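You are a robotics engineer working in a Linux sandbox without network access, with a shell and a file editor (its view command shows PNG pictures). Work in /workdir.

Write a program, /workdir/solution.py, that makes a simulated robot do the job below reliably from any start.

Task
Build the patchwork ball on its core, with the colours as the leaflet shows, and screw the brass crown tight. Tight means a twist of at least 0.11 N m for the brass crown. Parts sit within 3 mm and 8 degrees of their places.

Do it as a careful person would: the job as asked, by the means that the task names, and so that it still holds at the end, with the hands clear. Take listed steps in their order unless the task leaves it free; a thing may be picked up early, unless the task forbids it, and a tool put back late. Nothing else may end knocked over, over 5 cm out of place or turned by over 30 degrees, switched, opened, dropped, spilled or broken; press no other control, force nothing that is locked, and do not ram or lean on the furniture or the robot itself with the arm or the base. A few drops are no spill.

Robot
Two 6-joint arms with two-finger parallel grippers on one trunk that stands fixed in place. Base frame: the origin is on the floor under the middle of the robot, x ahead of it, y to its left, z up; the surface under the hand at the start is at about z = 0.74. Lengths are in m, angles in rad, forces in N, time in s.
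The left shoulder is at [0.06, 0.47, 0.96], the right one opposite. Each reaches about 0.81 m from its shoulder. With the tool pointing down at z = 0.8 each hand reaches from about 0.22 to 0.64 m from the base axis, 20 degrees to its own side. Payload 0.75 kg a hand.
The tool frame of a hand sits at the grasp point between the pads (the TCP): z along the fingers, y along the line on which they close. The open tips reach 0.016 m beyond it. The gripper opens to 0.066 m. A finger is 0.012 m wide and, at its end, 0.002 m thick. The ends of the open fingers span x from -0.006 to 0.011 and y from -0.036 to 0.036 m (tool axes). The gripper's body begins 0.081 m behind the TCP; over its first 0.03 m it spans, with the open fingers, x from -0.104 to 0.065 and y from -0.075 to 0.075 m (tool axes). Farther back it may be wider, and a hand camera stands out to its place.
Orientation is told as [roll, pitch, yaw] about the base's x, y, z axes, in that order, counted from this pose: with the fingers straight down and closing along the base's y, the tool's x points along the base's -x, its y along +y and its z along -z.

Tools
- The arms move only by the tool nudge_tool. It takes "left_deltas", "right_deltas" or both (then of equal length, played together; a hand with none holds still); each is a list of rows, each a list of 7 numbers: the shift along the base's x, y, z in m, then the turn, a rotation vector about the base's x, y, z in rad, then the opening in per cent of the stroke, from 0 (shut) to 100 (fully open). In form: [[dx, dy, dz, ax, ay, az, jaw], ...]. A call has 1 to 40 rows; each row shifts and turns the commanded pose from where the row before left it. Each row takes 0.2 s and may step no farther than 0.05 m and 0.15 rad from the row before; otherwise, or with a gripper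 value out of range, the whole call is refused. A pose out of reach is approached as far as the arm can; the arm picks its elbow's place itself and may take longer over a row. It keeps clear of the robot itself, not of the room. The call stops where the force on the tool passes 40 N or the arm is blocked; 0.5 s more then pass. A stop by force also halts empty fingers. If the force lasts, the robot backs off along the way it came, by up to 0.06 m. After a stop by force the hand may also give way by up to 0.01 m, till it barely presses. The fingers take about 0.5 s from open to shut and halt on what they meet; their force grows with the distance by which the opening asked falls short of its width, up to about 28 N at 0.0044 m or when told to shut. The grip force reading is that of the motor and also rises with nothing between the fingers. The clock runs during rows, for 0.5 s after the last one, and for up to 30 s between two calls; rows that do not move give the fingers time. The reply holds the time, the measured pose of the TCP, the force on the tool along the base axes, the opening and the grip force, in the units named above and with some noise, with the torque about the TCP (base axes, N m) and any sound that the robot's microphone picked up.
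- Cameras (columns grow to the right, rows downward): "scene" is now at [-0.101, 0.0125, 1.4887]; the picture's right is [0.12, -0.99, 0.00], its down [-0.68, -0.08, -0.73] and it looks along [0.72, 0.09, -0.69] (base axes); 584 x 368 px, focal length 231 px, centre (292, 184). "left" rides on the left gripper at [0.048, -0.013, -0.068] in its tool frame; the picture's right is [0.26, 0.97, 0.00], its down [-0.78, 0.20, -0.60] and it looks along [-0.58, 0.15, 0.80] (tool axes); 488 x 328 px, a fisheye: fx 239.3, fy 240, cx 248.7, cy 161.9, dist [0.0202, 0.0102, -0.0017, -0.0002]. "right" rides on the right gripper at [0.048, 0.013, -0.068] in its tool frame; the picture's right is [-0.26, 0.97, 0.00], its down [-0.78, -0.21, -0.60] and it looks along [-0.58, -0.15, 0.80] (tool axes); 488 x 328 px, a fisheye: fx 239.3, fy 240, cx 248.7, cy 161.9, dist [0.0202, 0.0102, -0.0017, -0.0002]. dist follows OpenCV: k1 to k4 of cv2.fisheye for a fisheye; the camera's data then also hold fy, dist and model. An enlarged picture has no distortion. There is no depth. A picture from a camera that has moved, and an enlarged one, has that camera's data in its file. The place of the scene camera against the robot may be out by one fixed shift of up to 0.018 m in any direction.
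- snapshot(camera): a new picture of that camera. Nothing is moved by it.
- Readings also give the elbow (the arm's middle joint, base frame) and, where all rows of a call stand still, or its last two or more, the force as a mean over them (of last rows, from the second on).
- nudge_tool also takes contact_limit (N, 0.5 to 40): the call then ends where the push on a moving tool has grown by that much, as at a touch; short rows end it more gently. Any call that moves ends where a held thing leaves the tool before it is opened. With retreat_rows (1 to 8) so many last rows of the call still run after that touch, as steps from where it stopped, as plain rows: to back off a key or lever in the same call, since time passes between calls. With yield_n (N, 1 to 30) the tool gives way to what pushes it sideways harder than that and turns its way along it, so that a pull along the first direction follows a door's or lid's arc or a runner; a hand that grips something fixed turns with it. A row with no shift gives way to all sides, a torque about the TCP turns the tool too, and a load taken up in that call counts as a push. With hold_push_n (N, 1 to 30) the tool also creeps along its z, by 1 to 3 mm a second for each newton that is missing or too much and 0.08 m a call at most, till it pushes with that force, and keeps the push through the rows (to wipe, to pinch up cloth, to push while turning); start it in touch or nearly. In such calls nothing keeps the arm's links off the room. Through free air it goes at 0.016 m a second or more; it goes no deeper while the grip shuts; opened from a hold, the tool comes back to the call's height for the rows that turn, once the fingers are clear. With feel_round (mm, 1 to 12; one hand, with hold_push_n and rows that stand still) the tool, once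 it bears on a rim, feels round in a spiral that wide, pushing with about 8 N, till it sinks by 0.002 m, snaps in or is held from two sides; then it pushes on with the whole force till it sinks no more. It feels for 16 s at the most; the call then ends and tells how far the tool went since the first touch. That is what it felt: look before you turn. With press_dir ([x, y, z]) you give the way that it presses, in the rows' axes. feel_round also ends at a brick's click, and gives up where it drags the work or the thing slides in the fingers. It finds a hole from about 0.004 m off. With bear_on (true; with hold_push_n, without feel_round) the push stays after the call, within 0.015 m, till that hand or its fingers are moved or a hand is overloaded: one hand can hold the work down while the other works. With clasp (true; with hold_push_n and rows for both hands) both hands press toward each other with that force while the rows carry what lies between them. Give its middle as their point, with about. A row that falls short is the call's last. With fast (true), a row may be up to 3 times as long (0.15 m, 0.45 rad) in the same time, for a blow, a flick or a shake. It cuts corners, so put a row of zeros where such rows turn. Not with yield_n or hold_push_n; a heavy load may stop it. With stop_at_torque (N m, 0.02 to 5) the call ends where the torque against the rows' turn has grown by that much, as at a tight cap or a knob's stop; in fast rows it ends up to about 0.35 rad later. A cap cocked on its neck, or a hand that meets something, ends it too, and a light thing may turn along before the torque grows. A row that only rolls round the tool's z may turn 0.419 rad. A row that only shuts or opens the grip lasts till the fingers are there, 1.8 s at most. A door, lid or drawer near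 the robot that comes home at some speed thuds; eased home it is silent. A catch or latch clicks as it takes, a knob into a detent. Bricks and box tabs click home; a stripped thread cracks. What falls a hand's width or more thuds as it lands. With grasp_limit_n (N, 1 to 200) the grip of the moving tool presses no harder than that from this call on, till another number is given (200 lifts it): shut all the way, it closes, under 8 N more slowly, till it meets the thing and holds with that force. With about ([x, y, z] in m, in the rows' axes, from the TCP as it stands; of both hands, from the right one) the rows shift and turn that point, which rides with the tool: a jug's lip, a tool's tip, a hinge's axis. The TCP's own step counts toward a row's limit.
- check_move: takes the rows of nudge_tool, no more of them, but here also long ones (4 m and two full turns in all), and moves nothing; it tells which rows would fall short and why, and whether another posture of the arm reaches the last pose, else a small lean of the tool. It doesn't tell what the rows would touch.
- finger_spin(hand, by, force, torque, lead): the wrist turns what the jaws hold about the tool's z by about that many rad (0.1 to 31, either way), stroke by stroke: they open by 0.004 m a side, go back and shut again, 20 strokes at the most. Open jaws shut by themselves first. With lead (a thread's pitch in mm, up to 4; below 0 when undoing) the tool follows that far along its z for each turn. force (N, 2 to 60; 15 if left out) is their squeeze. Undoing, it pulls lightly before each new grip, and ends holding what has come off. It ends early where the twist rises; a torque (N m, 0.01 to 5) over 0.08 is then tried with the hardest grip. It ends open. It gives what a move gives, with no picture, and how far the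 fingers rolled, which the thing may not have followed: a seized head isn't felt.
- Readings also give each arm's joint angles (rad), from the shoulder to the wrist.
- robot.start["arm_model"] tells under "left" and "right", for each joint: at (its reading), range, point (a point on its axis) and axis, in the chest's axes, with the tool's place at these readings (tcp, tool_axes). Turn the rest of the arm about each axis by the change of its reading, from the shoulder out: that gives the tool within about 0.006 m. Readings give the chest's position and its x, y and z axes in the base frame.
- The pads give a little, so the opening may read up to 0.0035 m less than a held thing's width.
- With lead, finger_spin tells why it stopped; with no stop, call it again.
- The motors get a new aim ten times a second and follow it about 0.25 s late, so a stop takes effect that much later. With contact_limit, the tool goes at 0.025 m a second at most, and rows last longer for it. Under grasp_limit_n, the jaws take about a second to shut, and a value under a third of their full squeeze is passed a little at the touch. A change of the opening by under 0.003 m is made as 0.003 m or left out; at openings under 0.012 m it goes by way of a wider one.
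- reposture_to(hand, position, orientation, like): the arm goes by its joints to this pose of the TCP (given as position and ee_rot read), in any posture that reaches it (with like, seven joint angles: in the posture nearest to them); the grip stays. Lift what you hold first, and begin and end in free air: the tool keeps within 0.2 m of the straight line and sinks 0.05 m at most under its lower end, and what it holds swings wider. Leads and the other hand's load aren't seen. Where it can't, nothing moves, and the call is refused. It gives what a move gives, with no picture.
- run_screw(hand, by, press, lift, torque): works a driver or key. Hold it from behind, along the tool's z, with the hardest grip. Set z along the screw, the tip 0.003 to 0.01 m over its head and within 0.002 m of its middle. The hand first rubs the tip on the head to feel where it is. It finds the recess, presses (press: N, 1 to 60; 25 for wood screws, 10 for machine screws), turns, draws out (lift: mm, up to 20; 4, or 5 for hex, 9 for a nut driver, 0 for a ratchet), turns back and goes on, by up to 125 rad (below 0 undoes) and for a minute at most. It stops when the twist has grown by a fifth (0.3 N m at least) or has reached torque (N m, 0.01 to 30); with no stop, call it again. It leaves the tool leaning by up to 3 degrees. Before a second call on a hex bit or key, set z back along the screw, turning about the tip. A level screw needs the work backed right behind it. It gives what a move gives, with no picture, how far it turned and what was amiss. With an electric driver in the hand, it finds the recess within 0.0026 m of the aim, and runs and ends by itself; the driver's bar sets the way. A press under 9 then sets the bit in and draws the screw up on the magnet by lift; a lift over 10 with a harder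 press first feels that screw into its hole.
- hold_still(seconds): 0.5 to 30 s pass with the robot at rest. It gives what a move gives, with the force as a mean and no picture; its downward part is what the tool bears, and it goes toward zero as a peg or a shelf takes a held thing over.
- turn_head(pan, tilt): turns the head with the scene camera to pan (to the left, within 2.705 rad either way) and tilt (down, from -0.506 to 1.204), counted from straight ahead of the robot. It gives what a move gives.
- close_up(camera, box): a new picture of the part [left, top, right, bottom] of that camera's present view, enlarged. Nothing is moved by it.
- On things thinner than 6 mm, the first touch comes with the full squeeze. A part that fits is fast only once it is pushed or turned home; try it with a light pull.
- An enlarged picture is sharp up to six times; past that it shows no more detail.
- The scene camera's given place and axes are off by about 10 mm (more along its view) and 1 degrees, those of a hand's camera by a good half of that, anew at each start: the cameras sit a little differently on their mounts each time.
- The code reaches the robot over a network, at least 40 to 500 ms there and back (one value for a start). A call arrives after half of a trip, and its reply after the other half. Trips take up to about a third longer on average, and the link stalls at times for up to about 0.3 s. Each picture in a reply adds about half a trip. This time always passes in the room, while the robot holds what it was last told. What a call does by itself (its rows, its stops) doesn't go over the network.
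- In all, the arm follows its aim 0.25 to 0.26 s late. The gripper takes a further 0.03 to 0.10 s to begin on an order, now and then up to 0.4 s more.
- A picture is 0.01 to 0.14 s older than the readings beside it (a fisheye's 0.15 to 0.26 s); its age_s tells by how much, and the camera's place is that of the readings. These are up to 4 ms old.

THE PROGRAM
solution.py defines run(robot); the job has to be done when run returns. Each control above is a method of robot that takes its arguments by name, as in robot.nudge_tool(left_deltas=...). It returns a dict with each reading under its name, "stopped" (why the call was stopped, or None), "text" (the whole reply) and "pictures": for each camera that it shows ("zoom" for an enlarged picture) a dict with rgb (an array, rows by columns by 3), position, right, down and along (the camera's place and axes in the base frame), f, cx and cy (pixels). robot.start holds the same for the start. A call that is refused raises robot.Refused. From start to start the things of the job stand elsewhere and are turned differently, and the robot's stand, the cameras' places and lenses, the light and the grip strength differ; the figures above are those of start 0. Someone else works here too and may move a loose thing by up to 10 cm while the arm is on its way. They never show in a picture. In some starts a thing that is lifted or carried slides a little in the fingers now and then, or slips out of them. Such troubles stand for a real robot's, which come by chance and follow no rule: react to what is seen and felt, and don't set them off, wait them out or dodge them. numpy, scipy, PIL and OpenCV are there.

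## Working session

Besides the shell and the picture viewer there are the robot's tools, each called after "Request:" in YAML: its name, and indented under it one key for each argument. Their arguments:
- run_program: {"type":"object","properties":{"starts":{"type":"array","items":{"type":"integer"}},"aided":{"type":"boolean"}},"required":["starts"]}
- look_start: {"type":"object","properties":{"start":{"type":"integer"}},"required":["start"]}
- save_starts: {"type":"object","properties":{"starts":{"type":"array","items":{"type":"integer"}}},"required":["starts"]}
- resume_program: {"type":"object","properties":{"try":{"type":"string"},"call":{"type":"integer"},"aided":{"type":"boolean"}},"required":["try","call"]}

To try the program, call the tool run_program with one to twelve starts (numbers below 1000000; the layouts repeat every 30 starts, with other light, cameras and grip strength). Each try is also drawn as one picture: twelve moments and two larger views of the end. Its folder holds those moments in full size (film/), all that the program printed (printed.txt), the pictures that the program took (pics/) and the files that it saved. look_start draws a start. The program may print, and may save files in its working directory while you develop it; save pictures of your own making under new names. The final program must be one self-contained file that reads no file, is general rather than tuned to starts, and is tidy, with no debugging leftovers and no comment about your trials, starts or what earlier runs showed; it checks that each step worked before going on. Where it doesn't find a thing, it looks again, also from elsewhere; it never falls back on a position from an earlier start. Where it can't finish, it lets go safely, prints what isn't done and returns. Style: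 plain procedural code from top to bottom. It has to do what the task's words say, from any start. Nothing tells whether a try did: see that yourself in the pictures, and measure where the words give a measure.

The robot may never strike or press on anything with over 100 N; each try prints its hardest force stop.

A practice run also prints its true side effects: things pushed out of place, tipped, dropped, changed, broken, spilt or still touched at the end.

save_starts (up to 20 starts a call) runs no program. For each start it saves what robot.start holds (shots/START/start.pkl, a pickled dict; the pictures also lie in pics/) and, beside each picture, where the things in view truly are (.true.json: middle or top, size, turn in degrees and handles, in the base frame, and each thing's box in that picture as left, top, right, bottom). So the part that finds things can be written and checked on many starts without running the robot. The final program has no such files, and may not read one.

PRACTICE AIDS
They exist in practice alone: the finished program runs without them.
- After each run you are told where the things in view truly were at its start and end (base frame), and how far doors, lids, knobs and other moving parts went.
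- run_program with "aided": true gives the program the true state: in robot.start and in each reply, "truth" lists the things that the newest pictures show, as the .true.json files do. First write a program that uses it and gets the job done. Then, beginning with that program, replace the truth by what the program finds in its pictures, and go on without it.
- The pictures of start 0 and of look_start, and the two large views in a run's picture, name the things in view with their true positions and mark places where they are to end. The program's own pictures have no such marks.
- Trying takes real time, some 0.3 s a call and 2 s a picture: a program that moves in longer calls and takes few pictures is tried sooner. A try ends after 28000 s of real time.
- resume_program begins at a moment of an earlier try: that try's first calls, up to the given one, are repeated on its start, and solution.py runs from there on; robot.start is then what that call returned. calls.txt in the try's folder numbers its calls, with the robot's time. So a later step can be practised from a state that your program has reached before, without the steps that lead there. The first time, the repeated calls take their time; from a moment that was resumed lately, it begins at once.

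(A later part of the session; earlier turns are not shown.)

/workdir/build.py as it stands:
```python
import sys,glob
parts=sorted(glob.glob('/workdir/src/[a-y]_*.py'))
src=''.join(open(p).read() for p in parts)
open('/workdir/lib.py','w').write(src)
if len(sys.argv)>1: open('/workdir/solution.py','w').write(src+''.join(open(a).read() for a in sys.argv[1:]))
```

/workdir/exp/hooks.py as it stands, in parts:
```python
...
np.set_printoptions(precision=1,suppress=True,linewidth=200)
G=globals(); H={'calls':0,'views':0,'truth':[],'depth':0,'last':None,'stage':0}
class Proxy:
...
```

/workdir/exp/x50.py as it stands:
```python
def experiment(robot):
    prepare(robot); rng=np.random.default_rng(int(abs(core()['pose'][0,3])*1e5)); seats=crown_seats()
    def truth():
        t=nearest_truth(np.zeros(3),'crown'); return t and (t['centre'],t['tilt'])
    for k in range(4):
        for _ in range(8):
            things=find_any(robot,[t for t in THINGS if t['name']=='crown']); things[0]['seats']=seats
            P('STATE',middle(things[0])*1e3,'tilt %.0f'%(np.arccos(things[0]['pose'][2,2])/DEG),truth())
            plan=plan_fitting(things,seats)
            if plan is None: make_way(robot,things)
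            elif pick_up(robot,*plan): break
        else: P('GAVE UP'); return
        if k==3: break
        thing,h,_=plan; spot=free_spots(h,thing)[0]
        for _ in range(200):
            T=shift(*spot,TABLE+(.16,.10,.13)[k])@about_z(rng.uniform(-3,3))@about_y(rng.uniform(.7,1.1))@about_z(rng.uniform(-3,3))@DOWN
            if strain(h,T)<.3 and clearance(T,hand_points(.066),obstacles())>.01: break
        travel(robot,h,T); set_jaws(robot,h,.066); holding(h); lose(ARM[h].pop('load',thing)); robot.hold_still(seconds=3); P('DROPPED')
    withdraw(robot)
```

Request:
run_program:
  starts: [26,20,21]
  aided: true

```text
start 26: the program ran to its end; ended at 33 s after 18 calls; force stops 0; side effects: none; picture: runs/057_start26/film.png
truly, at the start (base frame, m): ball core stand middle [0.567, 0.035, 0.81], turned 28.0 degrees; red ball segment middle [0.416, 0.275, 0.773], turned 178.0 degrees; blue ball segment middle [0.503, 0.191, 0.773], turned 178.0 degrees; cream ball segment middle [0.42, 0.354, 0.773], turned 178.0 degrees; red ball segment middle [0.51, 0.351, 0.773], turned 178.0 degrees; blue ball segment middle [0.506, 0.271, 0.773], turned 178.0 degrees; cream ball segment middle [0.413, 0.195, 0.773], turned 178.0 degrees; blue ball segment middle [0.658, -0.388, 0.761], turned -23.0 degrees; cream ball segment middle [0.391, -0.063, 0.761], turned -115.0 degrees; red ball segment middle [0.379, -0.252, 0.761], turned -33.0 degrees; blue ball segment middle [0.478, -0.107, 0.761], turned 92.0 degrees; cream ball segment middle [0.543, -0.337, 0.761], turned 62.0 degrees; red ball segment middle [0.359, -0.369, 0.761], turned -96.0 degrees; gold braid ring middle [0.655, -0.18, 0.768], turned -108.0 degrees; brass crown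 middle [0.645, 0.324, 0.756], turned -136.0 degrees; segment peg board middle [0.475, 0.272, 0.757], turned -92.0 degrees
truly, at the end (base frame, m): ball core stand middle [0.567, 0.035, 0.81], turned 28.0 degrees; red ball segment middle [0.416, 0.275, 0.773], turned 178.0 degrees; blue ball segment middle [0.503, 0.191, 0.773], turned 178.0 degrees; cream ball segment middle [0.42, 0.354, 0.773], turned 178.0 degrees; red ball segment middle [0.51, 0.351, 0.773], turned 178.0 degrees; blue ball segment middle [0.506, 0.271, 0.773], turned 178.0 degrees; cream ball segment middle [0.413, 0.195, 0.773], turned 178.0 degrees; blue ball segment middle [0.658, -0.388, 0.761], turned -23.0 degrees; cream ball segment middle [0.391, -0.063, 0.761], turned -115.0 degrees; red ball segment middle [0.379, -0.252, 0.761], turned -33.0 degrees; blue ball segment middle [0.478, -0.107, 0.761], turned 92.0 degrees; cream ball segment middle [0.543, -0.337, 0.761], turned 62.0 degrees; red ball segment middle [0.359, -0.369, 0.761], turned -96.0 degrees; gold braid ring middle [0.655, -0.18, 0.768], turned -108.0 degrees; brass crown middle [0.645, 0.324, 0.756], turned -136.0 degrees

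start 20: the program ran to its end; ended at 32 s after 18 calls; force stops 0; side effects: none; picture: runs/057_start20/film.png
truly, at the start (base frame, m): ball core stand middle [0.641, 0.135, 0.81], turned 175.0 degrees; red ball segment middle [0.376, 0.375, 0.773], turned 164.0 degrees; blue ball segment middle [0.441, 0.274, 0.773], turned 164.0 degrees; cream ball segment middle [0.398, 0.452, 0.773], turned 164.0 degrees; red ball segment middle [0.484, 0.428, 0.773], turned 164.0 degrees; blue ball segment middle [0.463, 0.351, 0.773], turned 164.0 degrees; cream ball segment middle [0.355, 0.298, 0.773], turned 164.0 degrees; blue ball segment middle [0.534, 0.108, 0.761], turned 169.0 degrees; cream ball segment middle [0.34, -0.151, 0.761], turned 5.0 degrees; red ball segment middle [0.514, -0.26, 0.761], turned -17.0 degrees; blue ball segment middle [0.426, 0.13, 0.761], turned -13.0 degrees; cream ball segment middle [0.395, -0.049, 0.761], turned -12.0 degrees; red ball segment middle [0.654, -0.283, 0.761], turned -50.0 degrees; gold braid ring middle [0.588, -0.13, 0.768], turned -84.0 degrees; brass crown middle [0.675, 0.369, 0.756], turned 97.0 degrees; segment peg board middle [0.433, 0.359, 0.757], turned -106.0 degrees
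truly, at the end (base frame, m): ball core stand middle [0.641, 0.135, 0.81], turned 175.0 degrees; red ball segment middle [0.376, 0.375, 0.773], turned 164.0 degrees; blue ball segment middle [0.441, 0.274, 0.773], turned 164.0 degrees; cream ball segment middle [0.398, 0.452, 0.773], turned 164.0 degrees; red ball segment middle [0.484, 0.428, 0.773], turned 164.0 degrees; blue ball segment middle [0.463, 0.351, 0.773], turned 164.0 degrees; cream ball segment middle [0.355, 0.298, 0.773], turned 164.0 degrees; blue ball segment middle [0.534, 0.108, 0.761], turned 169.0 degrees; cream ball segment middle [0.34, -0.151, 0.761], turned 5.0 degrees; red ball segment middle [0.514, -0.26, 0.761], turned -17.0 degrees; blue ball segment middle [0.426, 0.13, 0.761], turned -13.0 degrees; cream ball segment middle [0.395, -0.049, 0.761], turned -12.0 degrees; red ball segment middle [0.654, -0.283, 0.761], turned -50.0 degrees; gold braid ring middle [0.588, -0.13, 0.768], turned -84.0 degrees; brass crown middle [0.675, 0.369, 0.756], turned 97.0 degrees; segment peg board middle [0.433, 0.359, 0.757], turned -106.0 degrees

start 21: the program ran to its end; ended at 34 s after 18 calls; force stops 0; side effects: none; picture: runs/057_start21/film.png
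truly, at the start (base frame, m): ball core stand middle [0.611, 0.081, 0.81], turned 168.0 degrees; red ball segment middle [0.452, 0.348, 0.773], turned -163.0 degrees; blue ball segment middle [0.562, 0.299, 0.773], turned -163.0 degrees; cream ball segment middle [0.429, 0.425, 0.773], turned -163.0 degrees; red ball segment middle [0.515, 0.451, 0.773], turned -163.0 degrees; blue ball segment middle [0.538, 0.375, 0.773], turned -163.0 degrees; cream ball segment middle [0.476, 0.272, 0.773], turned -163.0 degrees; blue ball segment middle [0.338, -0.068, 0.761], turned -150.0 degrees; cream ball segment middle [0.426, -0.039, 0.761], turned -41.0 degrees; red ball segment middle [0.462, 0.085, 0.761], turned -38.0 degrees; blue ball segment middle [0.349, -0.165, 0.761], turned 170.0 degrees; cream ball segment middle [0.43, -0.189, 0.761], turned -9.0 degrees; red ball segment middle [0.528, -0.272, 0.761], turned 120.0 degrees; gold braid ring middle [0.619, -0.091, 0.768], turned -106.0 degrees; brass crown middle [0.706, 0.286, 0.756], turned 157.0 degrees; segment peg board middle [0.509, 0.366, 0.757], turned -73.0 degrees
truly, at the end (base frame, m): ball core stand middle [0.611, 0.081, 0.81], turned 168.0 degrees; red ball segment middle [0.452, 0.348, 0.773], turned -163.0 degrees; blue ball segment middle [0.562, 0.299, 0.773], turned -163.0 degrees; cream ball segment middle [0.429, 0.425, 0.773], turned -163.0 degrees; red ball segment middle [0.515, 0.451, 0.773], turned -163.0 degrees; blue ball segment middle [0.538, 0.375, 0.773], turned -163.0 degrees; cream ball segment middle [0.476, 0.272, 0.773], turned -163.0 degrees; blue ball segment middle [0.338, -0.068, 0.761], turned -150.0 degrees; cream ball segment middle [0.426, -0.039, 0.761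], turned -41.0 degrees; red ball segment middle [0.462, 0.085, 0.761], turned -38.0 degrees; blue ball segment middle [0.349, -0.165, 0.761], turned 170.0 degrees; cream ball segment middle [0.43, -0.189, 0.761], turned -9.0 degrees; red ball segment middle [0.528, -0.272, 0.761], turned 120.0 degrees; gold braid ring middle [0.619, -0.091, 0.768], turned -106.0 degrees; brass crown middle [0.706, 0.286, 0.756], turned 157.0 degrees; segment peg board middle [0.509, 0.366, 0.757], turned -73.0 degrees
```

```bash
cd /workdir; for s in 26 20 21; do echo == $s; grep "calib\|STATE\|DROPPED\|CRASH\|GAVE\|found \|any way\|grip False\|!!\|moved ball core.*hand 0.[1-9][3-9]" runs/057_start$s/log.txt | cut -c1-150 | head -40; done
```

```text
== 26
  11    7  found missing []
  18   32  CRASH File "solution.py", line 1898, in g  "solution.py", line 1916, in after_best File "solution.py", line 1909, in error KeyError: 'hand'
== 20
  11    8  found missing []
  18   32  CRASH File "solution.py", line 1898, in g  "solution.py", line 1916, in after_best File "solution.py", line 1909, in error KeyError: 'hand'
== 21
  11    8  found missing []
  18   33  CRASH File "solution.py", line 1898, in g  "solution.py", line 1916, in after_best File "solution.py", line 1909, in error KeyError: 'hand'
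```

```bash
cd /workdir && sed -i "s/'last':None,'stage':0}/'last':None,'stage':0,'hand':'left'}/" exp/hooks.py && python3 build.py exp/hooks.py exp/x50.py
```

```text
(no output)
```

Request:
run_program:
  starts: [26,20,21]
  aided: true

```text
start 26: the program ran to its end; ended at 394 s after 236 calls; force stops 0; side effects: none; picture: runs/058_start26/film.png
truly, at the start (base frame, m): ball core stand middle [0.567, 0.035, 0.81], turned 28.0 degrees; red ball segment middle [0.416, 0.275, 0.773], turned 178.0 degrees; blue ball segment middle [0.503, 0.191, 0.773], turned 178.0 degrees; cream ball segment middle [0.42, 0.354, 0.773], turned 178.0 degrees; red ball segment middle [0.51, 0.351, 0.773], turned 178.0 degrees; blue ball segment middle [0.506, 0.271, 0.773], turned 178.0 degrees; cream ball segment middle [0.413, 0.195, 0.773], turned 178.0 degrees; blue ball segment middle [0.658, -0.388, 0.761], turned -23.0 degrees; cream ball segment middle [0.391, -0.063, 0.761], turned -115.0 degrees; red ball segment middle [0.379, -0.252, 0.761], turned -33.0 degrees; blue ball segment middle [0.478, -0.107, 0.761], turned 92.0 degrees; cream ball segment middle [0.543, -0.337, 0.761], turned 62.0 degrees; red ball segment middle [0.359, -0.369, 0.761], turned -96.0 degrees; gold braid ring middle [0.655, -0.18, 0.768], turned -108.0 degrees; brass crown middle [0.645, 0.324, 0.756], turned -136.0 degrees; segment peg board middle [0.475, 0.272, 0.757], turned -92.0 degrees
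truly, at the end (base frame, m): ball core stand middle [0.302, -0.01, 0.81], turned 26.0 degrees; red ball segment middle [0.417, 0.274, 0.773], turned 178.0 degrees; blue ball segment middle [0.503, 0.191, 0.773], turned 178.0 degrees; cream ball segment middle [0.42, 0.354, 0.773], turned 178.0 degrees; red ball segment middle [0.51, 0.351, 0.773], turned 178.0 degrees; blue ball segment middle [0.506, 0.271, 0.773], turned 178.0 degrees; cream ball segment middle [0.413, 0.192, 0.773], turned -171.0 degrees; blue ball segment middle [0.658, -0.388, 0.761], turned -23.0 degrees; cream ball segment middle [0.463, -0.447, 0.761], turned -180.0 degrees; red ball segment middle [0.379, -0.252, 0.761], turned -33.0 degrees; blue ball segment middle [0.478, -0.107, 0.761], turned 92.0 degrees; cream ball segment middle [0.543, -0.337, 0.761], turned 62.0 degrees; red ball segment middle [0.359, -0.369, 0.761], turned -96.0 degrees; gold braid ring middle [0.655, -0.18, 0.768], turned -108.0 degrees; brass crown middle [0.3, 0.174, 0.756], turned 180.0 degrees

start 20: the program ran to its end; ended at 533 s after 272 calls; force stops 14, the hardest at 47 N; side effects: none; picture: runs/058_start20/film.png
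truly, at the start (base frame, m): ball core stand middle [0.641, 0.135, 0.81], turned 175.0 degrees; red ball segment middle [0.376, 0.375, 0.773], turned 164.0 degrees; blue ball segment middle [0.441, 0.274, 0.773], turned 164.0 degrees; cream ball segment middle [0.398, 0.452, 0.773], turned 164.0 degrees; red ball segment middle [0.484, 0.428, 0.773], turned 164.0 degrees; blue ball segment middle [0.463, 0.351, 0.773], turned 164.0 degrees; cream ball segment middle [0.355, 0.298, 0.773], turned 164.0 degrees; blue ball segment middle [0.534, 0.108, 0.761], turned 169.0 degrees; cream ball segment middle [0.34, -0.151, 0.761], turned 5.0 degrees; red ball segment middle [0.514, -0.26, 0.761], turned -17.0 degrees; blue ball segment middle [0.426, 0.13, 0.761], turned -13.0 degrees; cream ball segment middle [0.395, -0.049, 0.761], turned -12.0 degrees; red ball segment middle [0.654, -0.283, 0.761], turned -50.0 degrees; gold braid ring middle [0.588, -0.13, 0.768], turned -84.0 degrees; brass crown middle [0.675, 0.369, 0.756], turned 97.0 degrees; segment peg board middle [0.433, 0.359, 0.757], turned -106.0 degrees
truly, at the end (base frame, m): ball core stand middle [0.31, 0.002, 0.81], turned -180.0 degrees; red ball segment middle [0.376, 0.375, 0.773], turned 164.0 degrees; blue ball segment middle [0.441, 0.274, 0.773], turned 164.0 degrees; cream ball segment middle [0.398, 0.452, 0.773], turned 164.0 degrees; red ball segment middle [0.484, 0.428, 0.773], turned 164.0 degrees; blue ball segment middle [0.463, 0.351, 0.773], turned 164.0 degrees; cream ball segment middle [0.355, 0.298, 0.773], turned 164.0 degrees; blue ball segment middle [0.453, 0.581, 0.761], turned -149.0 degrees; cream ball segment middle [0.34, -0.151, 0.761], turned 5.0 degrees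; red ball segment middle [0.514, -0.26, 0.761], turned -17.0 degrees; blue ball segment middle [0.426, 0.13, 0.761], turned -13.0 degrees; cream ball segment middle [0.459, -0.37, 0.761], turned 179.0 degrees; red ball segment middle [0.654, -0.283, 0.761], turned -50.0 degrees; gold braid ring middle [0.588, -0.13, 0.768], turned -84.0 degrees; brass crown middle [0.229, 0.094, 0.756], turned 31.0 degrees; segment peg board middle [0.433, 0.359, 0.757], turned -106.0 degrees

start 21: the program ran to its end; ended at 449 s after 245 calls; force stops 0; side effects: none; picture: runs/058_start21/film.png
truly, at the start (base frame, m): ball core stand middle [0.611, 0.081, 0.81], turned 168.0 degrees; red ball segment middle [0.452, 0.348, 0.773], turned -163.0 degrees; blue ball segment middle [0.562, 0.299, 0.773], turned -163.0 degrees; cream ball segment middle [0.429, 0.425, 0.773], turned -163.0 degrees; red ball segment middle [0.515, 0.451, 0.773], turned -163.0 degrees; blue ball segment middle [0.538, 0.375, 0.773], turned -163.0 degrees; cream ball segment middle [0.476, 0.272, 0.773], turned -163.0 degrees; blue ball segment middle [0.338, -0.068, 0.761], turned -150.0 degrees; cream ball segment middle [0.426, -0.039, 0.761], turned -41.0 degrees; red ball segment middle [0.462, 0.085, 0.761], turned -38.0 degrees; blue ball segment middle [0.349, -0.165, 0.761], turned 170.0 degrees; cream ball segment middle [0.43, -0.189, 0.761], turned -9.0 degrees; red ball segment middle [0.528, -0.272, 0.761], turned 120.0 degrees; gold braid ring middle [0.619, -0.091, 0.768], turned -106.0 degrees; brass crown middle [0.706, 0.286, 0.756], turned 157.0 degrees; segment peg board middle [0.509, 0.366, 0.757], turned -73.0 degrees
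truly, at the end (base frame, m): ball core stand middle [0.296, -0.01, 0.81], turned 169.0 degrees; red ball segment middle [0.452, 0.348, 0.773], turned -163.0 degrees; blue ball segment middle [0.562, 0.299, 0.773], turned -163.0 degrees; cream ball segment middle [0.429, 0.425, 0.773], turned -163.0 degrees; red ball segment middle [0.515, 0.451, 0.773], turned -163.0 degrees; blue ball segment middle [0.538, 0.375, 0.773], turned -163.0 degrees; cream ball segment middle [0.476, 0.272, 0.773], turned -163.0 degrees; blue ball segment middle [0.449, -0.356, 0.761], turned -180.0 degrees; cream ball segment middle [0.426, -0.039, 0.761], turned -41.0 degrees; red ball segment middle [0.436, 0.172, 0.761], turned -80.0 degrees; blue ball segment middle [0.349, -0.165, 0.761], turned 170.0 degrees; cream ball segment middle [0.43, -0.189, 0.761], turned -9.0 degrees; red ball segment middle [0.528, -0.272, 0.761], turned 120.0 degrees; gold braid ring middle [0.619, -0.091, 0.768], turned -106.0 degrees; brass crown middle [0.327, 0.18, 0.756], turned 1.0 degrees; segment peg board middle [0.509, 0.366, 0.757], turned -73.0 degrees
```

```bash
cd /workdir; for s in 26 20 21; do echo == $s; grep "calib\|STATE\|DROPPED\|CRASH\|GAVE\|found \|any way\|grip False\|!!\|moved ball core.*hand 0.[1-9][3-9]" runs/058_start$s/log.txt | cut -c1-150 | head -36; done
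```

```text
== 26
  11    8  found missing []
  18   32  refound [580.8  26. ] [0.567, 0.035, 0.81]
  28   43  refound [544.3  75.1] [0.533, 0.084, 0.81]
  35   45  refound [544.3  75. ] [0.533, 0.084, 0.81]
  35   45  calib False [0. 0. 0. 0. 0. 0.] [0. 0. 0. 0. 0. 0.] [580.8  26.   27.9] [0.533, 0.084, 0.81]
  42   47  refound [544.4  75. ] [0.533, 0.084, 0.81]
  71  100  refound [544.1  75.1] [0.533, 0.084, 0.81]
  71  100  calib True [-0.1  0.2  0.1  2.6  3.4 -1.8] [-1.1 -0.6  0.3  5.   1.   1.5] [525.   91.4  25.3] [0.533, 0.084, 0.81]
  99  150   ~~ moved ball core stand [0.532, 0.084, 0.81] [0.397, 0.031, 0.81] 27.0 0 hand 0.14
 124  193  refound [297.3  -4.5] [0.302, -0.01, 0.81]
 145  238  refound [297.4  -4.5] [0.302, -0.01, 0.81]
 145  238  calib True [ 0.1  0.1  0.2  2.6  3.4 -1.7] [-1.1  0.  -0.6  5.1  1.3  1.4] [295.7  -2.9  25.9] [0.302, -0.01, 0.81]
 145  238  STATE [631.9 331.5 754.4] tilt 1 ([0.645, 0.324, 0.756], 0)
 156  263  !! nudge_tool [('heard', 'thud')]
 157  264  DROPPED
 165  273  found [('crown', [309, 222])]
 165  273  STATE [309.9 222.7 752.7] tilt 1 ([0.319, 0.217, 0.756], 0)
 177  293  DROPPED
 185  300  found [('crown', [296, 115])]
 185  300  STATE [296.6 115.5 752.9] tilt 1 ([0.305, 0.109, 0.756], 0)
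 199  324  DROPPED
 207  332  found [('crown', [490, 84])]
 207  332  STATE [490.   84.8 757.7] tilt 119 ([0.494, 0.075, 0.758], 118)
 221  361    any way ['0.54', '0.25', '0.22']
 221  361  STATE [471.  499.1 753. ] tilt 1 ([0.483, 0.491, 0.756], 0)
== 20
  11    8  found missing []
  18   32  refound [668.4 124.9] [0.641, 0.135, 0.81]
  47   85  refound [673.9 125.8] [0.641, 0.135, 0.81]
  47   85  calib False [-0.  0.  0.  0.  0. -0.] [-0. -0.  0.  0.  0.  0.] [633.5 134.1  55.1] [0.641, 0.135, 0.81]
  54   87  refound [673.4 125.8] [0.641, 0.135, 0.81]
  83  141  refound [673.6 125.8] [0.641, 0.135, 0.81]
  83  141  calib True [-1.  -0.4  1.2  2.4  0.8 -0.1] [-0.3 -0.5  1.   0.6  2.   1.8] [632.7 134.1  55.1] [0.641, 0.135, 0.81]
 138  243   ~~ moved ball core stand [0.535, 0.057, 0.81] [0.406, 0.01, 0.81] -180.0 0 hand 0.13
 162  277  refound [302.5  -0.4] [0.31, 0.002, 0.81]
 183  322  refound [302.6  -0.5] [0.31, 0.002, 0.81]
 183  322  calib True [-0.9  0.1  0.4  2.4  1.2  0.1] [-0.4 -0.   0.2  0.6  2.1  1.8] [302.4   1.5  59.9] [0.31, 0.002, 0.81]
 183  322  STATE [664.3 371.4 754.9] tilt 1 ([0.675, 0.369, 0.756], 0)
 185  330   grip False w 44.6/27.0
 185  330  STATE [668.5 367.9 753.4] tilt 0 ([0.675, 0.369, 0.756], 0)
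 202  356  STATE [328.6 175.5 753.9] tilt 0 ([0.336, 0.175, 0.756], 0)
 212  372  !! nudge_tool [('heard', 'thud')]
 213  373  DROPPED
 221  381  found [('crown', 'MISSING')]
 223  386  found [('crown', [209, 150])]
 223  386  STATE [209.5 150.2 761.1] tilt 179 ([0.217, 0.149, 0.756], 180)
 227  402    !! nudge_tool [('stopped', 'stopped in row 5 (left hand): the force on the tool passed its limit at 47 N (the readings are from after the
 228  403    !! nudge_tool [('stopped', 'stopped in row 7 (left hand): the force on the tool passed its limit at 40 N (the readings are from after the
 229  405    !! nudge_tool [('stopped', 'stopped in row 8 (left hand): the force on the tool passed its limit at 40 N (the readings are from after the
 231  410    !! nudge_tool [('stopped', 'stopped in row 2 (left hand): the force on the tool passed its limit at 40 N (the readings are from after the
 232  411    !! nudge_tool [('stopped', 'stopped in row 8 (left hand): the force on the tool passed its limit at 40 N (the readings are from after the
 234  415    !! nudge_tool [('stopped', 'stopped in row 1 (left hand): the force on the tool passed its limit at 41 N (the readings are from after the
 236  419   grip False w 40.6/27.0
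 236  419  STATE [209.4 149.5 759.6] tilt 180 ([0.222, 0.131, 0.756], 180)
 238  429    any way ['0.15', '0.25', '0.50']
 238  429   grip False w 40.6/27.0
 238  429  STATE [209.1 126.9 765.9] tilt 107 ([0.222, 0.131, 0.756], 180)
 240  440    any way ['0.12', '0.24', '0.61']
 240  440   grip False w 40.6/27.0
 240  440  STATE [214.9 131.7 759.4] tilt 180 ([0.222, 0.131, 0.756], 180)
 244  459    !! nudge_tool [('stopped', 'stopped in row 5 (left hand): the force on the tool passed its limit at 46 N (the readings are from after the
 246  462    !! nudge_tool [('stopped', 'stopped in row 3 (left hand): the force on the tool passed its limit at 41 N (the readings are from after the
== 21
  11    8  found missing []
  18   33  refound [627.7  78.3] [0.611, 0.081, 0.81]
  47   87  refound [626.1  78.2] [0.611, 0.081, 0.81]
  47   87  calib True [-1.9  0.3  0.2  5.5  0.1  0.4] [ 0.1 -0.  -0.   0.   0.8 -3.2] [607.5  82.5 -11.8] [0.611, 0.081, 0.81]
  54  104   any way ['0.16', '0.11', '0.14', '0.16', '0.08']
  54  104  grip False w 0.0/45.6
  79  151   ~~ moved ball core stand [0.611, 0.081, 0.81] [0.453, 0.09, 0.81] 171.0 0 hand 0.16
  91  175   ~~ moved ball core stand [0.453, 0.09, 0.81] [0.321, 0.018, 0.81] 171.0 0 hand 0.15
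 116  216  refound [295.6 -10.8] [0.296, -0.01, 0.81]
 137  262  refound [295.6 -10.8] [0.296, -0.01, 0.81]
 137  262  calib True [-1.7  0.   0.6  5.6 -0.   0.3] [ 0.1  0.6 -1.1  0.2  1.1 -3.4] [294.   -4.9 -11. ] [0.296, -0.01, 0.81]
 137  262  STATE [701.8 287.7 752.5] tilt 3 ([0.706, 0.286, 0.756], 0)
 152  291    any way ['0.66', '0.23', '0.16']
 152  291  STATE [361.9 185.9 752.9] tilt 0 ([0.366, 0.181, 0.756], 0)
 162  310  !! nudge_tool [('heard', 'thud')]
 163  311  DROPPED
 171  319  found [('crown', [383, 338]), ('red', [432, 173])]
 171  319  STATE [383.2 338.6 752.5] tilt 2 ([0.388, 0.339, 0.756], 0)
 182  344  DROPPED
 190  355  found [('crown', [371, 213])]
 190  355  STATE [371.2 213.7 752.7] tilt 1 ([0.376, 0.212, 0.756], 0)
 201  374  DROPPED
 209  383  found [('crown', [332, 69])]
 209  383  STATE [332.5  69.7 757.1] tilt 117 ([0.336, 0.069, 0.758], 118)
 223  413    any way ['0.30', '0.27', '0.28']
 231  419  found [('crown', [440, 602])]
 231  419  STATE [440.4 602.1 753.1] tilt 1 ([0.446, 0.601, 0.756], 0)
```

```bash
cd /workdir; ls; wc -l src/*.py; ls runs | tail -20; cat build.py; cat exp/x0.py; cat exp/hooks.py
```

```text
__pycache__
build.py
c1.py
c29.txt
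cal10.pkl
cal29.pkl
coreviews.pkl
coreviews2.pkl
d1.py
d2.py
dbg.py
dbg1.py
ed.py
exp
far.py
far2.py
far3.py
far4.py
fr.py
g1.py
g2.py
g3.py
g4.py
g5.py
g6.py
g7.py
g8.py
geo_opt.py
geo_seg.py
ih1.py
k1.py
k2.py
lay.py
leanstat.py
lib.py
m0.txt
m1.txt
mock.py
mock2.py
mont.py
pics
rp1.py
runs
s1.py
s2.py
s3.py
s4.py
s5.py
s6.py
segviews.pkl
shots
show.py
solution.py
src
src_v1
st.py
st10.pkl
start0
sumr.py
t1.py
t2.py
t3.py
t4.py
t5.py
t6.py
truth.py
vis.py
xlib.py
   75 src/a_geometry.py
   96 src/b_models.py
  210 src/c_vision.py
  115 src/d_arm.py
   69 src/e_eyes.py
   74 src/f_kinds.py
  163 src/g_finding.py
  303 src/h_planning.py
  210 src/i_looking.py
  282 src/j_handling.py
  251 src/k_job.py
 1848 total
052_start38
053_start38
054_start38
055_start14
055_start16
055_start18
055_start20
055_start21
055_start22
055_start26
055_start28
055_start32
055_start33
056_start28
057_start20
057_start21
057_start26
058_start20
058_start21
058_start26
import sys,glob
parts=sorted(glob.glob('/workdir/src/[a-y]_*.py'))
src=''.join(open(p).read() for p in parts)
open('/workdir/lib.py','w').write(src)
if len(sys.argv)>1: open('/workdir/solution.py','w').write(src+''.join(open(a).read() for a in sys.argv[1:]))



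# ======== development hooks
import pickle,os,time,traceback
np.set_printoptions(precision=1,suppress=True,linewidth=200)
G=globals(); H={'calls':0,'views':0,'truth':[],'depth':0,'last':None,'stage':0,'hand':'left'}
class Proxy:
    def __init__(s,r): s.r=r; s.start=r.start; s.Refused=r.Refused
    def __getattr__(s,n):
        def call(**k):
            rep=getattr(s.r,n)(**k); H['calls']+=1
            if 'truth' in rep: watch(rep['truth'])
            odd=[(a,b) for a,b in rep.items() if b and (a=='stopped' or 'sound' in a or 'heard' in a or 'reach' in a or 'short' in a)]
            if odd: P('!!',n,str(odd)[:260])
            return rep
        return call
LOGF=open('log.txt','w')
import builtins
def print(*a,**k):
    builtins.print(*a,**k)
    if __import__('sys').exc_info()[1]: P('CRASH',*[l.strip().split('\n')[0][-40:] for l in traceback.format_tb(__import__('sys').exc_info()[2])[-3:]],*a)
def P(*a): builtins.print('%4d %4.0f'%(H['calls'],READINGS.get('time',0)),' '*H['depth'],*a,flush=True,file=LOGF)
def watch(tr):
    old=H['truth']; H['truth']=tr
    c=nearest_truth(np.zeros(3),'core')
    if c:
        now={}
        for t in tr:
            d=(np.array(t['centre'])-c['centre'])*1e3
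            if 'ball segment' in t['name'] and np.hypot(*d[:2])<40 and min(abs(d[2]+70-56.5),abs(d[2]+70-107.5))<3:
                now[round((d[2]+70)/50),round((np.arctan2(d[1],d[0])/DEG-c['yaw'])/60)%6]=(t['yaw']-c['yaw']+30)%60-30
        was=H.setdefault('yaws',{})
        if any(abs(now[k]-was[k])>2.5 for k in now if k in was): P('^^ yaws',*['%+.0f'%now[k] for k in sorted(now)],'core',c['centre'][:2],c['yaw'],c['tilt'],*[f.name for f in traceback.extract_stack()[-12:-2] if f.name not in('g','call','play','follow')]); was.update(now)
        for k in now: was.setdefault(k,now[k])
    if len(old)==len(tr):
        for a,b in zip(old,tr):
            d=norm(np.subtract(a['centre'],b['centre']))
            near=min(norm(tool(h)[:3,3]-b['centre']) for h in SIDE)
            if a['name']==b['name'] and d>.0035 and near>.075 and max(a['centre'][2],b['centre'][2])<(.82 if 'core' in a['name'] else .78): P('~~ moved',a['name'],a['centre'],b['centre'],b['yaw'],b['tilt'],'hand %.2f'%near)
def nearest_truth(p,word=''):
    c=[t for t in H['truth'] if word in t['name'] and 'rest' not in t['name']]
    return min(c,key=lambda t:norm(np.array(t['centre'])-p)) if c else None
def wrapf(name,before=None,after=None,nest=False):
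    f=G[name]
    def g(*a,**k):
        if before: before(*a,**k)
        H['depth']+=nest
        try: r=f(*a,**k)
        finally: H['depth']-=nest
        if after: after(r,*a,**k)
        return r
    G[name]=g
def keepview(tag,view,shape,T,guess,score):
    os.makedirs('log',exist_ok=True); i=H['views']; H['views']+=1
    slim=lambda sh:[{k:(v.astype(np.float32) if isinstance(v,np.ndarray) else v) for k,v in p.items()} for p in sh]
    nm=lambda sh:next((n for n in('SEGMENT','RING','CROWN','CORE') if sh is G[n]),None) or (('BALL',list(H.get('ball',[]))) if len(sh)>10 else slim(sh))
    v={a:b for a,b in view.items() if a in('rgb','f','eye','centre')}; v['screens']=[(nm(s),p) for s,p in view['screens']]
    pickle.dump((tag,v,dict(shape=nm(shape),T=T,guess=guess,score=score)),open('log/%d.pkl'%i,'wb')); return i
def error(kind,T):
    k=next((n for n in('segment','ring','crown') if kind is KINDS[n]),'core'); p=apply(T,{'segment':(.0333,0,.021),'ring':(0,0,.0045),'crown':(0,0,.016),'core':(0,0,.07)}[k])
    t=nearest_truth(p,{'segment':'ball segment','ring':'braid'}.get(k,k)); return 'err %s lean %.0f'%((p-t['centre'])*1e3,lean(tool(H['hand']))/DEG) if t else ''
def after_best(r,view,kind,poses,*a,**k):
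    if H.get('quiet'): return
    if traceback.extract_stack()[-3].name=='any_way_up': return
    d=difference(r[1],poses[0] if len(poses)<10 else poses[len(poses)//2],kind['middle'])
    tag=traceback.extract_stack()[-3].name
    if tag=='look_in_hand': R=tool(H['hand'])[:3,:3]; d=np.r_[d[:3]@R,d[3:]@R]
    P('#%d'%keepview(tag,view,kind['shape'],r[1],poses[0],r[0]),tag,'n%d'%len(poses),'%.2f'%r[0],d[:3]*1e3,d[3:]/DEG,error(kind,r[1]))
wrapf('best_fit',after=after_best)
wrapf('close_view',before=lambda r,h,*a:H.update(hand=h),after=lambda v,*a:H.update(view=v))
wrapf('any_way_up',after=lambda r,*a:H.get('quiet') or P('any way',['%.2f'%f[0] for f in r]))
def before_find(view,ground): H['quiet']=1; H['miss']=missing(); pickle.dump(({a:b for a,b in view.items() if a in('rgb','f','eye','centre')},H['truth']),open('survey%d.pkl'%H['calls'],'wb'))
def after_find(r,*a):
    H['quiet']=0; P('found',[(t['name'],(middle(t)[:2]*1e3).astype(int).tolist()) if t['pose'] is not None else (t['name'],'MISSING') for t in H['miss']] if len(H['miss'])<5 else 'missing %s'%[t['name'] for t in missing()])
wrapf('find_missing',before_find,after_find)
wrapf('learn_mount',after=lambda r,*a:P('mount %.2f'%r))
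wrapf('study_core',after=lambda r,robot,*a:P('calib',r,ARM['left']['offset']/DEG,ARM['right']['offset']/DEG,SITES[-1]*[1e3,1e3,1/DEG],(nearest_truth(np.zeros(3),'core') or {}).get('centre')))
def gripinfo(thing,h,g):
    T=thing['pose']@g['pose']; return '%s %s at %s lean %.0f cost %.1f q %s'%(thing['name'],h,middle(thing)*1e3,lean(T)/DEG,g['cost'],inverse(h,T))
wrapf('take_hold',lambda r,h,t,g:P('TAKE',gripinfo(t,h,g)),lambda ok,r,h,t,g:P('grip',ok,'w %.1f/%.1f'%(H.get('w',0)*1e3,g['width']*1e3)),True)
wrapf('set_jaws',lambda r,h,w,**k:H.update(w0=opening(h)),lambda _,r,h,w,**k:w<H['w0'] and H.update(w=opening(h)))
wrapf('settle',lambda r,h,goal,*a:H.update(c0=H['calls'],m0=difference(goal,tool(h))),lambda ok,r,h,goal,*a:P('settle',H['m0'][:3]*1e3,H['calls']-H['c0'],difference(goal,tool(h))[:3]*1e3,'%.1f'%(norm(difference(goal,tool(h))[3:])/DEG)))
wrapf('set_down',lambda *a:P('SET DOWN'),None,True)
wrapf('pull_core',lambda r,h,g,end:P('PULL to',end*1e3),lambda *a:P('pulled',None if core()['pose'] is None else core()['pose'][:2,3]*1e3),True)
wrapf('thread_on',lambda *a:P('THREAD'),lambda r,*a:P('threaded',r and (round(heading(r[0]['pose'])/DEG),round(r[1]*1e3))),True)
def note(h,goal,pivot):
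    m=difference(tool(h),goal,pivot)[:3]*1e3; H['trace'].append('%.1f,%.1f|%.0f(%.0f)'%(*m,READINGS[h+'_wrist_force'][2]))
def before_down(r,h,goal,pivot,*a): H['trace']=[]; H['goal']=goal,pivot; note(h,goal,pivot)
wrapf('stir',after=lambda ok,r,h,*a:note(h,*H['goal']))
wrapf('stir_down',before_down,lambda *a:P('stirred',*H['trace']))
wrapf('straighten',lambda r,t,seat,a:P('STRAIGHTEN %.1f'%(a/DEG)),lambda h,*a:P('straightened',h),True)
wrapf('refind_core',lambda r:P('REFIND CORE'),lambda *a:P('refound',core()['pose'][:2,3]*1e3,(nearest_truth(np.zeros(3),'core') or {}).get('centre')),True)
wrapf('make_way',lambda *a:P('MAKE WAY'),None,True)
wrapf('press_down',lambda r,seat,pose:P('PRESS'),None,True)
def true_seat(p):
    c=nearest_truth(p,'core'); t=nearest_truth(p,H['part'])
    if not c: return ''
    d=(np.array(t['centre'])-c['centre'])*1e3
    return '| TRUE %s r %.0f az %.0f z %.0f yaw %.0f tilt %s'%(t['name'][:5],np.hypot(*d[:2]),(np.arctan2(d[1],d[0])/DEG-c['yaw']+30)%60-30,d[2]+70,(t['yaw']-c['yaw']+30)%60-30,t['tilt'])
def after_inspect(T,robot,h,thing,seat,*a):
    kind=thing['kind']; s=core()['pose']@seat['pose']; i=keepview('inspect',H['view'],kind['shape'],s if T is None else T,s,0)
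    P('#%d INSPECT'%i,None if T is None else seat_miss(T,seat)*[1e3,1e3,1e3,1/DEG,1/DEG,1/DEG],true_seat(apply(s,kind['middle'])+[0,0,.015]))
wrapf('inspect_seat',after=after_inspect)
wrapf('colour_share',after=lambda r,*a:r<.65 and P('colour %.2f'%r))
wrapf('add_to_ball',lambda t,T:H.setdefault('ball',[]).append((KIND_OF[t['name']].upper(),inv(core()['pose'])@T)))
def crown_truth():
    c=nearest_truth(np.zeros(3),'core'); t=nearest_truth(np.zeros(3),'crown')
    return (((np.array(t['centre'])-c['centre'])*1e3+[0,0,54]).round().tolist(),t['yaw'],t['tilt'],'core',c['centre'][:2],c['yaw']) if c and t else ''
wrapf('roll_wrist',after=lambda ok,r,h,a,**k:a>0 and P('stroke',ok,'q5 %.2f'%joints(h)[5],'Tz',READINGS[h+'_torque'][2],READINGS[h+'_wrist_force'],crown_truth(),yaws()))
wrapf('regrip_crown',after=lambda z,*a:P('regrip',z and round(z*1e3,1),core()['pose'][:2,3]*1e3))
wrapf('glide',after=lambda ok,r,h,*a,**k:'tz' in H and H['tz'].append(READINGS[h+'_torque'][2]))
wrapf('tighten',lambda *a:H.update(tz=[]),lambda ok,*a:P('tighten',ok,H.pop('tz'),crown_truth(),yaws()))
def yaws():
    c=nearest_truth(np.zeros(3),'core')
    if not c: return ''
    out=[]
    for t in H['truth']:
        if 'ball segment' in t['name']:
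            d=(np.array(t['centre'])-c['centre'])*1e3; az=np.arctan2(d[1],d[0])/DEG-c['yaw']
            out.append((round((d[2]+70)/50),round(az/60)%6,t['name'][0]+('%+.0f'%((t['yaw']-c['yaw']+30)%60-30) if np.hypot(*d[:2])<40 else '(off)')+('' if min(abs(d[2]+70-56.5),abs(d[2]+70-107.5))<2 else 'z%.0f'%(d[2]+70))))
    return ' '.join(o[2] for o in sorted(out))
def final(): P('FINAL',yaws(),crown_truth(),'cpu %.0f'%time.process_time())
def checkpoint():
    strip=lambda t:{k:v for k,v in t.items() if k!='kind'}
    pickle.dump((ARM,SIGHTINGS,SITES,[strip(t) for t in THINGS],FIXTURES,{k:v for k,v in SCENE.items()},H.get('ball',[]),H['stage'],H['calls'],H.get('taken',[])),open('state%d.pkl'%H['stage'],'wb')); P('CHECKPOINT',H['stage'])
def restore(path):
    a,SIGHTINGS[:],SITES[:],th,FIXTURES[:],sc,ball,H['skip'],H['calls'],H['taken']=pickle.load(open(path,'rb'))
    for h in SIDE: ARM[h].update(a[h])
    SCENE.update(sc); THINGS[:]=[dict(t,kind=KINDS[KIND_OF[t['name']]]) for t in th]
    for h in SIDE:
        if 'load' in ARM[h]: ARM[h]['load']=next(t for t in THINGS if 'grip' in t)
    for n,T in ball:
        add_to_ball({'name':{'SEGMENT':'red'}.get(n,n.lower()),'kind':KINDS[n.lower()]},core()['pose']@T)
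def staged(name):
    f=G[name]
    def g(*a,**k):
        H['stage']+=1; taken=H.setdefault('taken',[])
        if H['stage']<=H.get('skip',0):
            return next(s for s in a[2] if np.allclose(s['pose'],taken[H['stage']-1])) if name=='fit_part' else None
        if H['stage']>G.get('STOP',99): raise SystemExit
        H['part']=a[1] if len(a)>1 else ''; P('=====',name,a[1] if len(a)>1 else ''); r=f(*a,**k); taken.append(r['pose'] if isinstance(r,dict) else None); checkpoint(); return r
    G[name]=g
wrapf('withdraw',lambda *a:P('WITHDRAW',repr(__import__('sys').exc_info()[1])))
staged('prepare'); staged('fit_part')
real_run=run
def run(robot):
    READINGS.update(robot.start)
    if G.get('RESUME'): restore(RESUME); watch(robot.start.get('truth',[])); P('START',yaws())
    try: G.get('experiment',real_run)(Proxy(robot))
    except SystemExit: pass
    except Exception: P('CRASH',*[l.strip().split('\n')[0][-40:] for l in traceback.format_tb(__import__('sys').exc_info()[2])[-3:]],traceback.format_exc().splitlines()[-1])
    final(); P('END')
```

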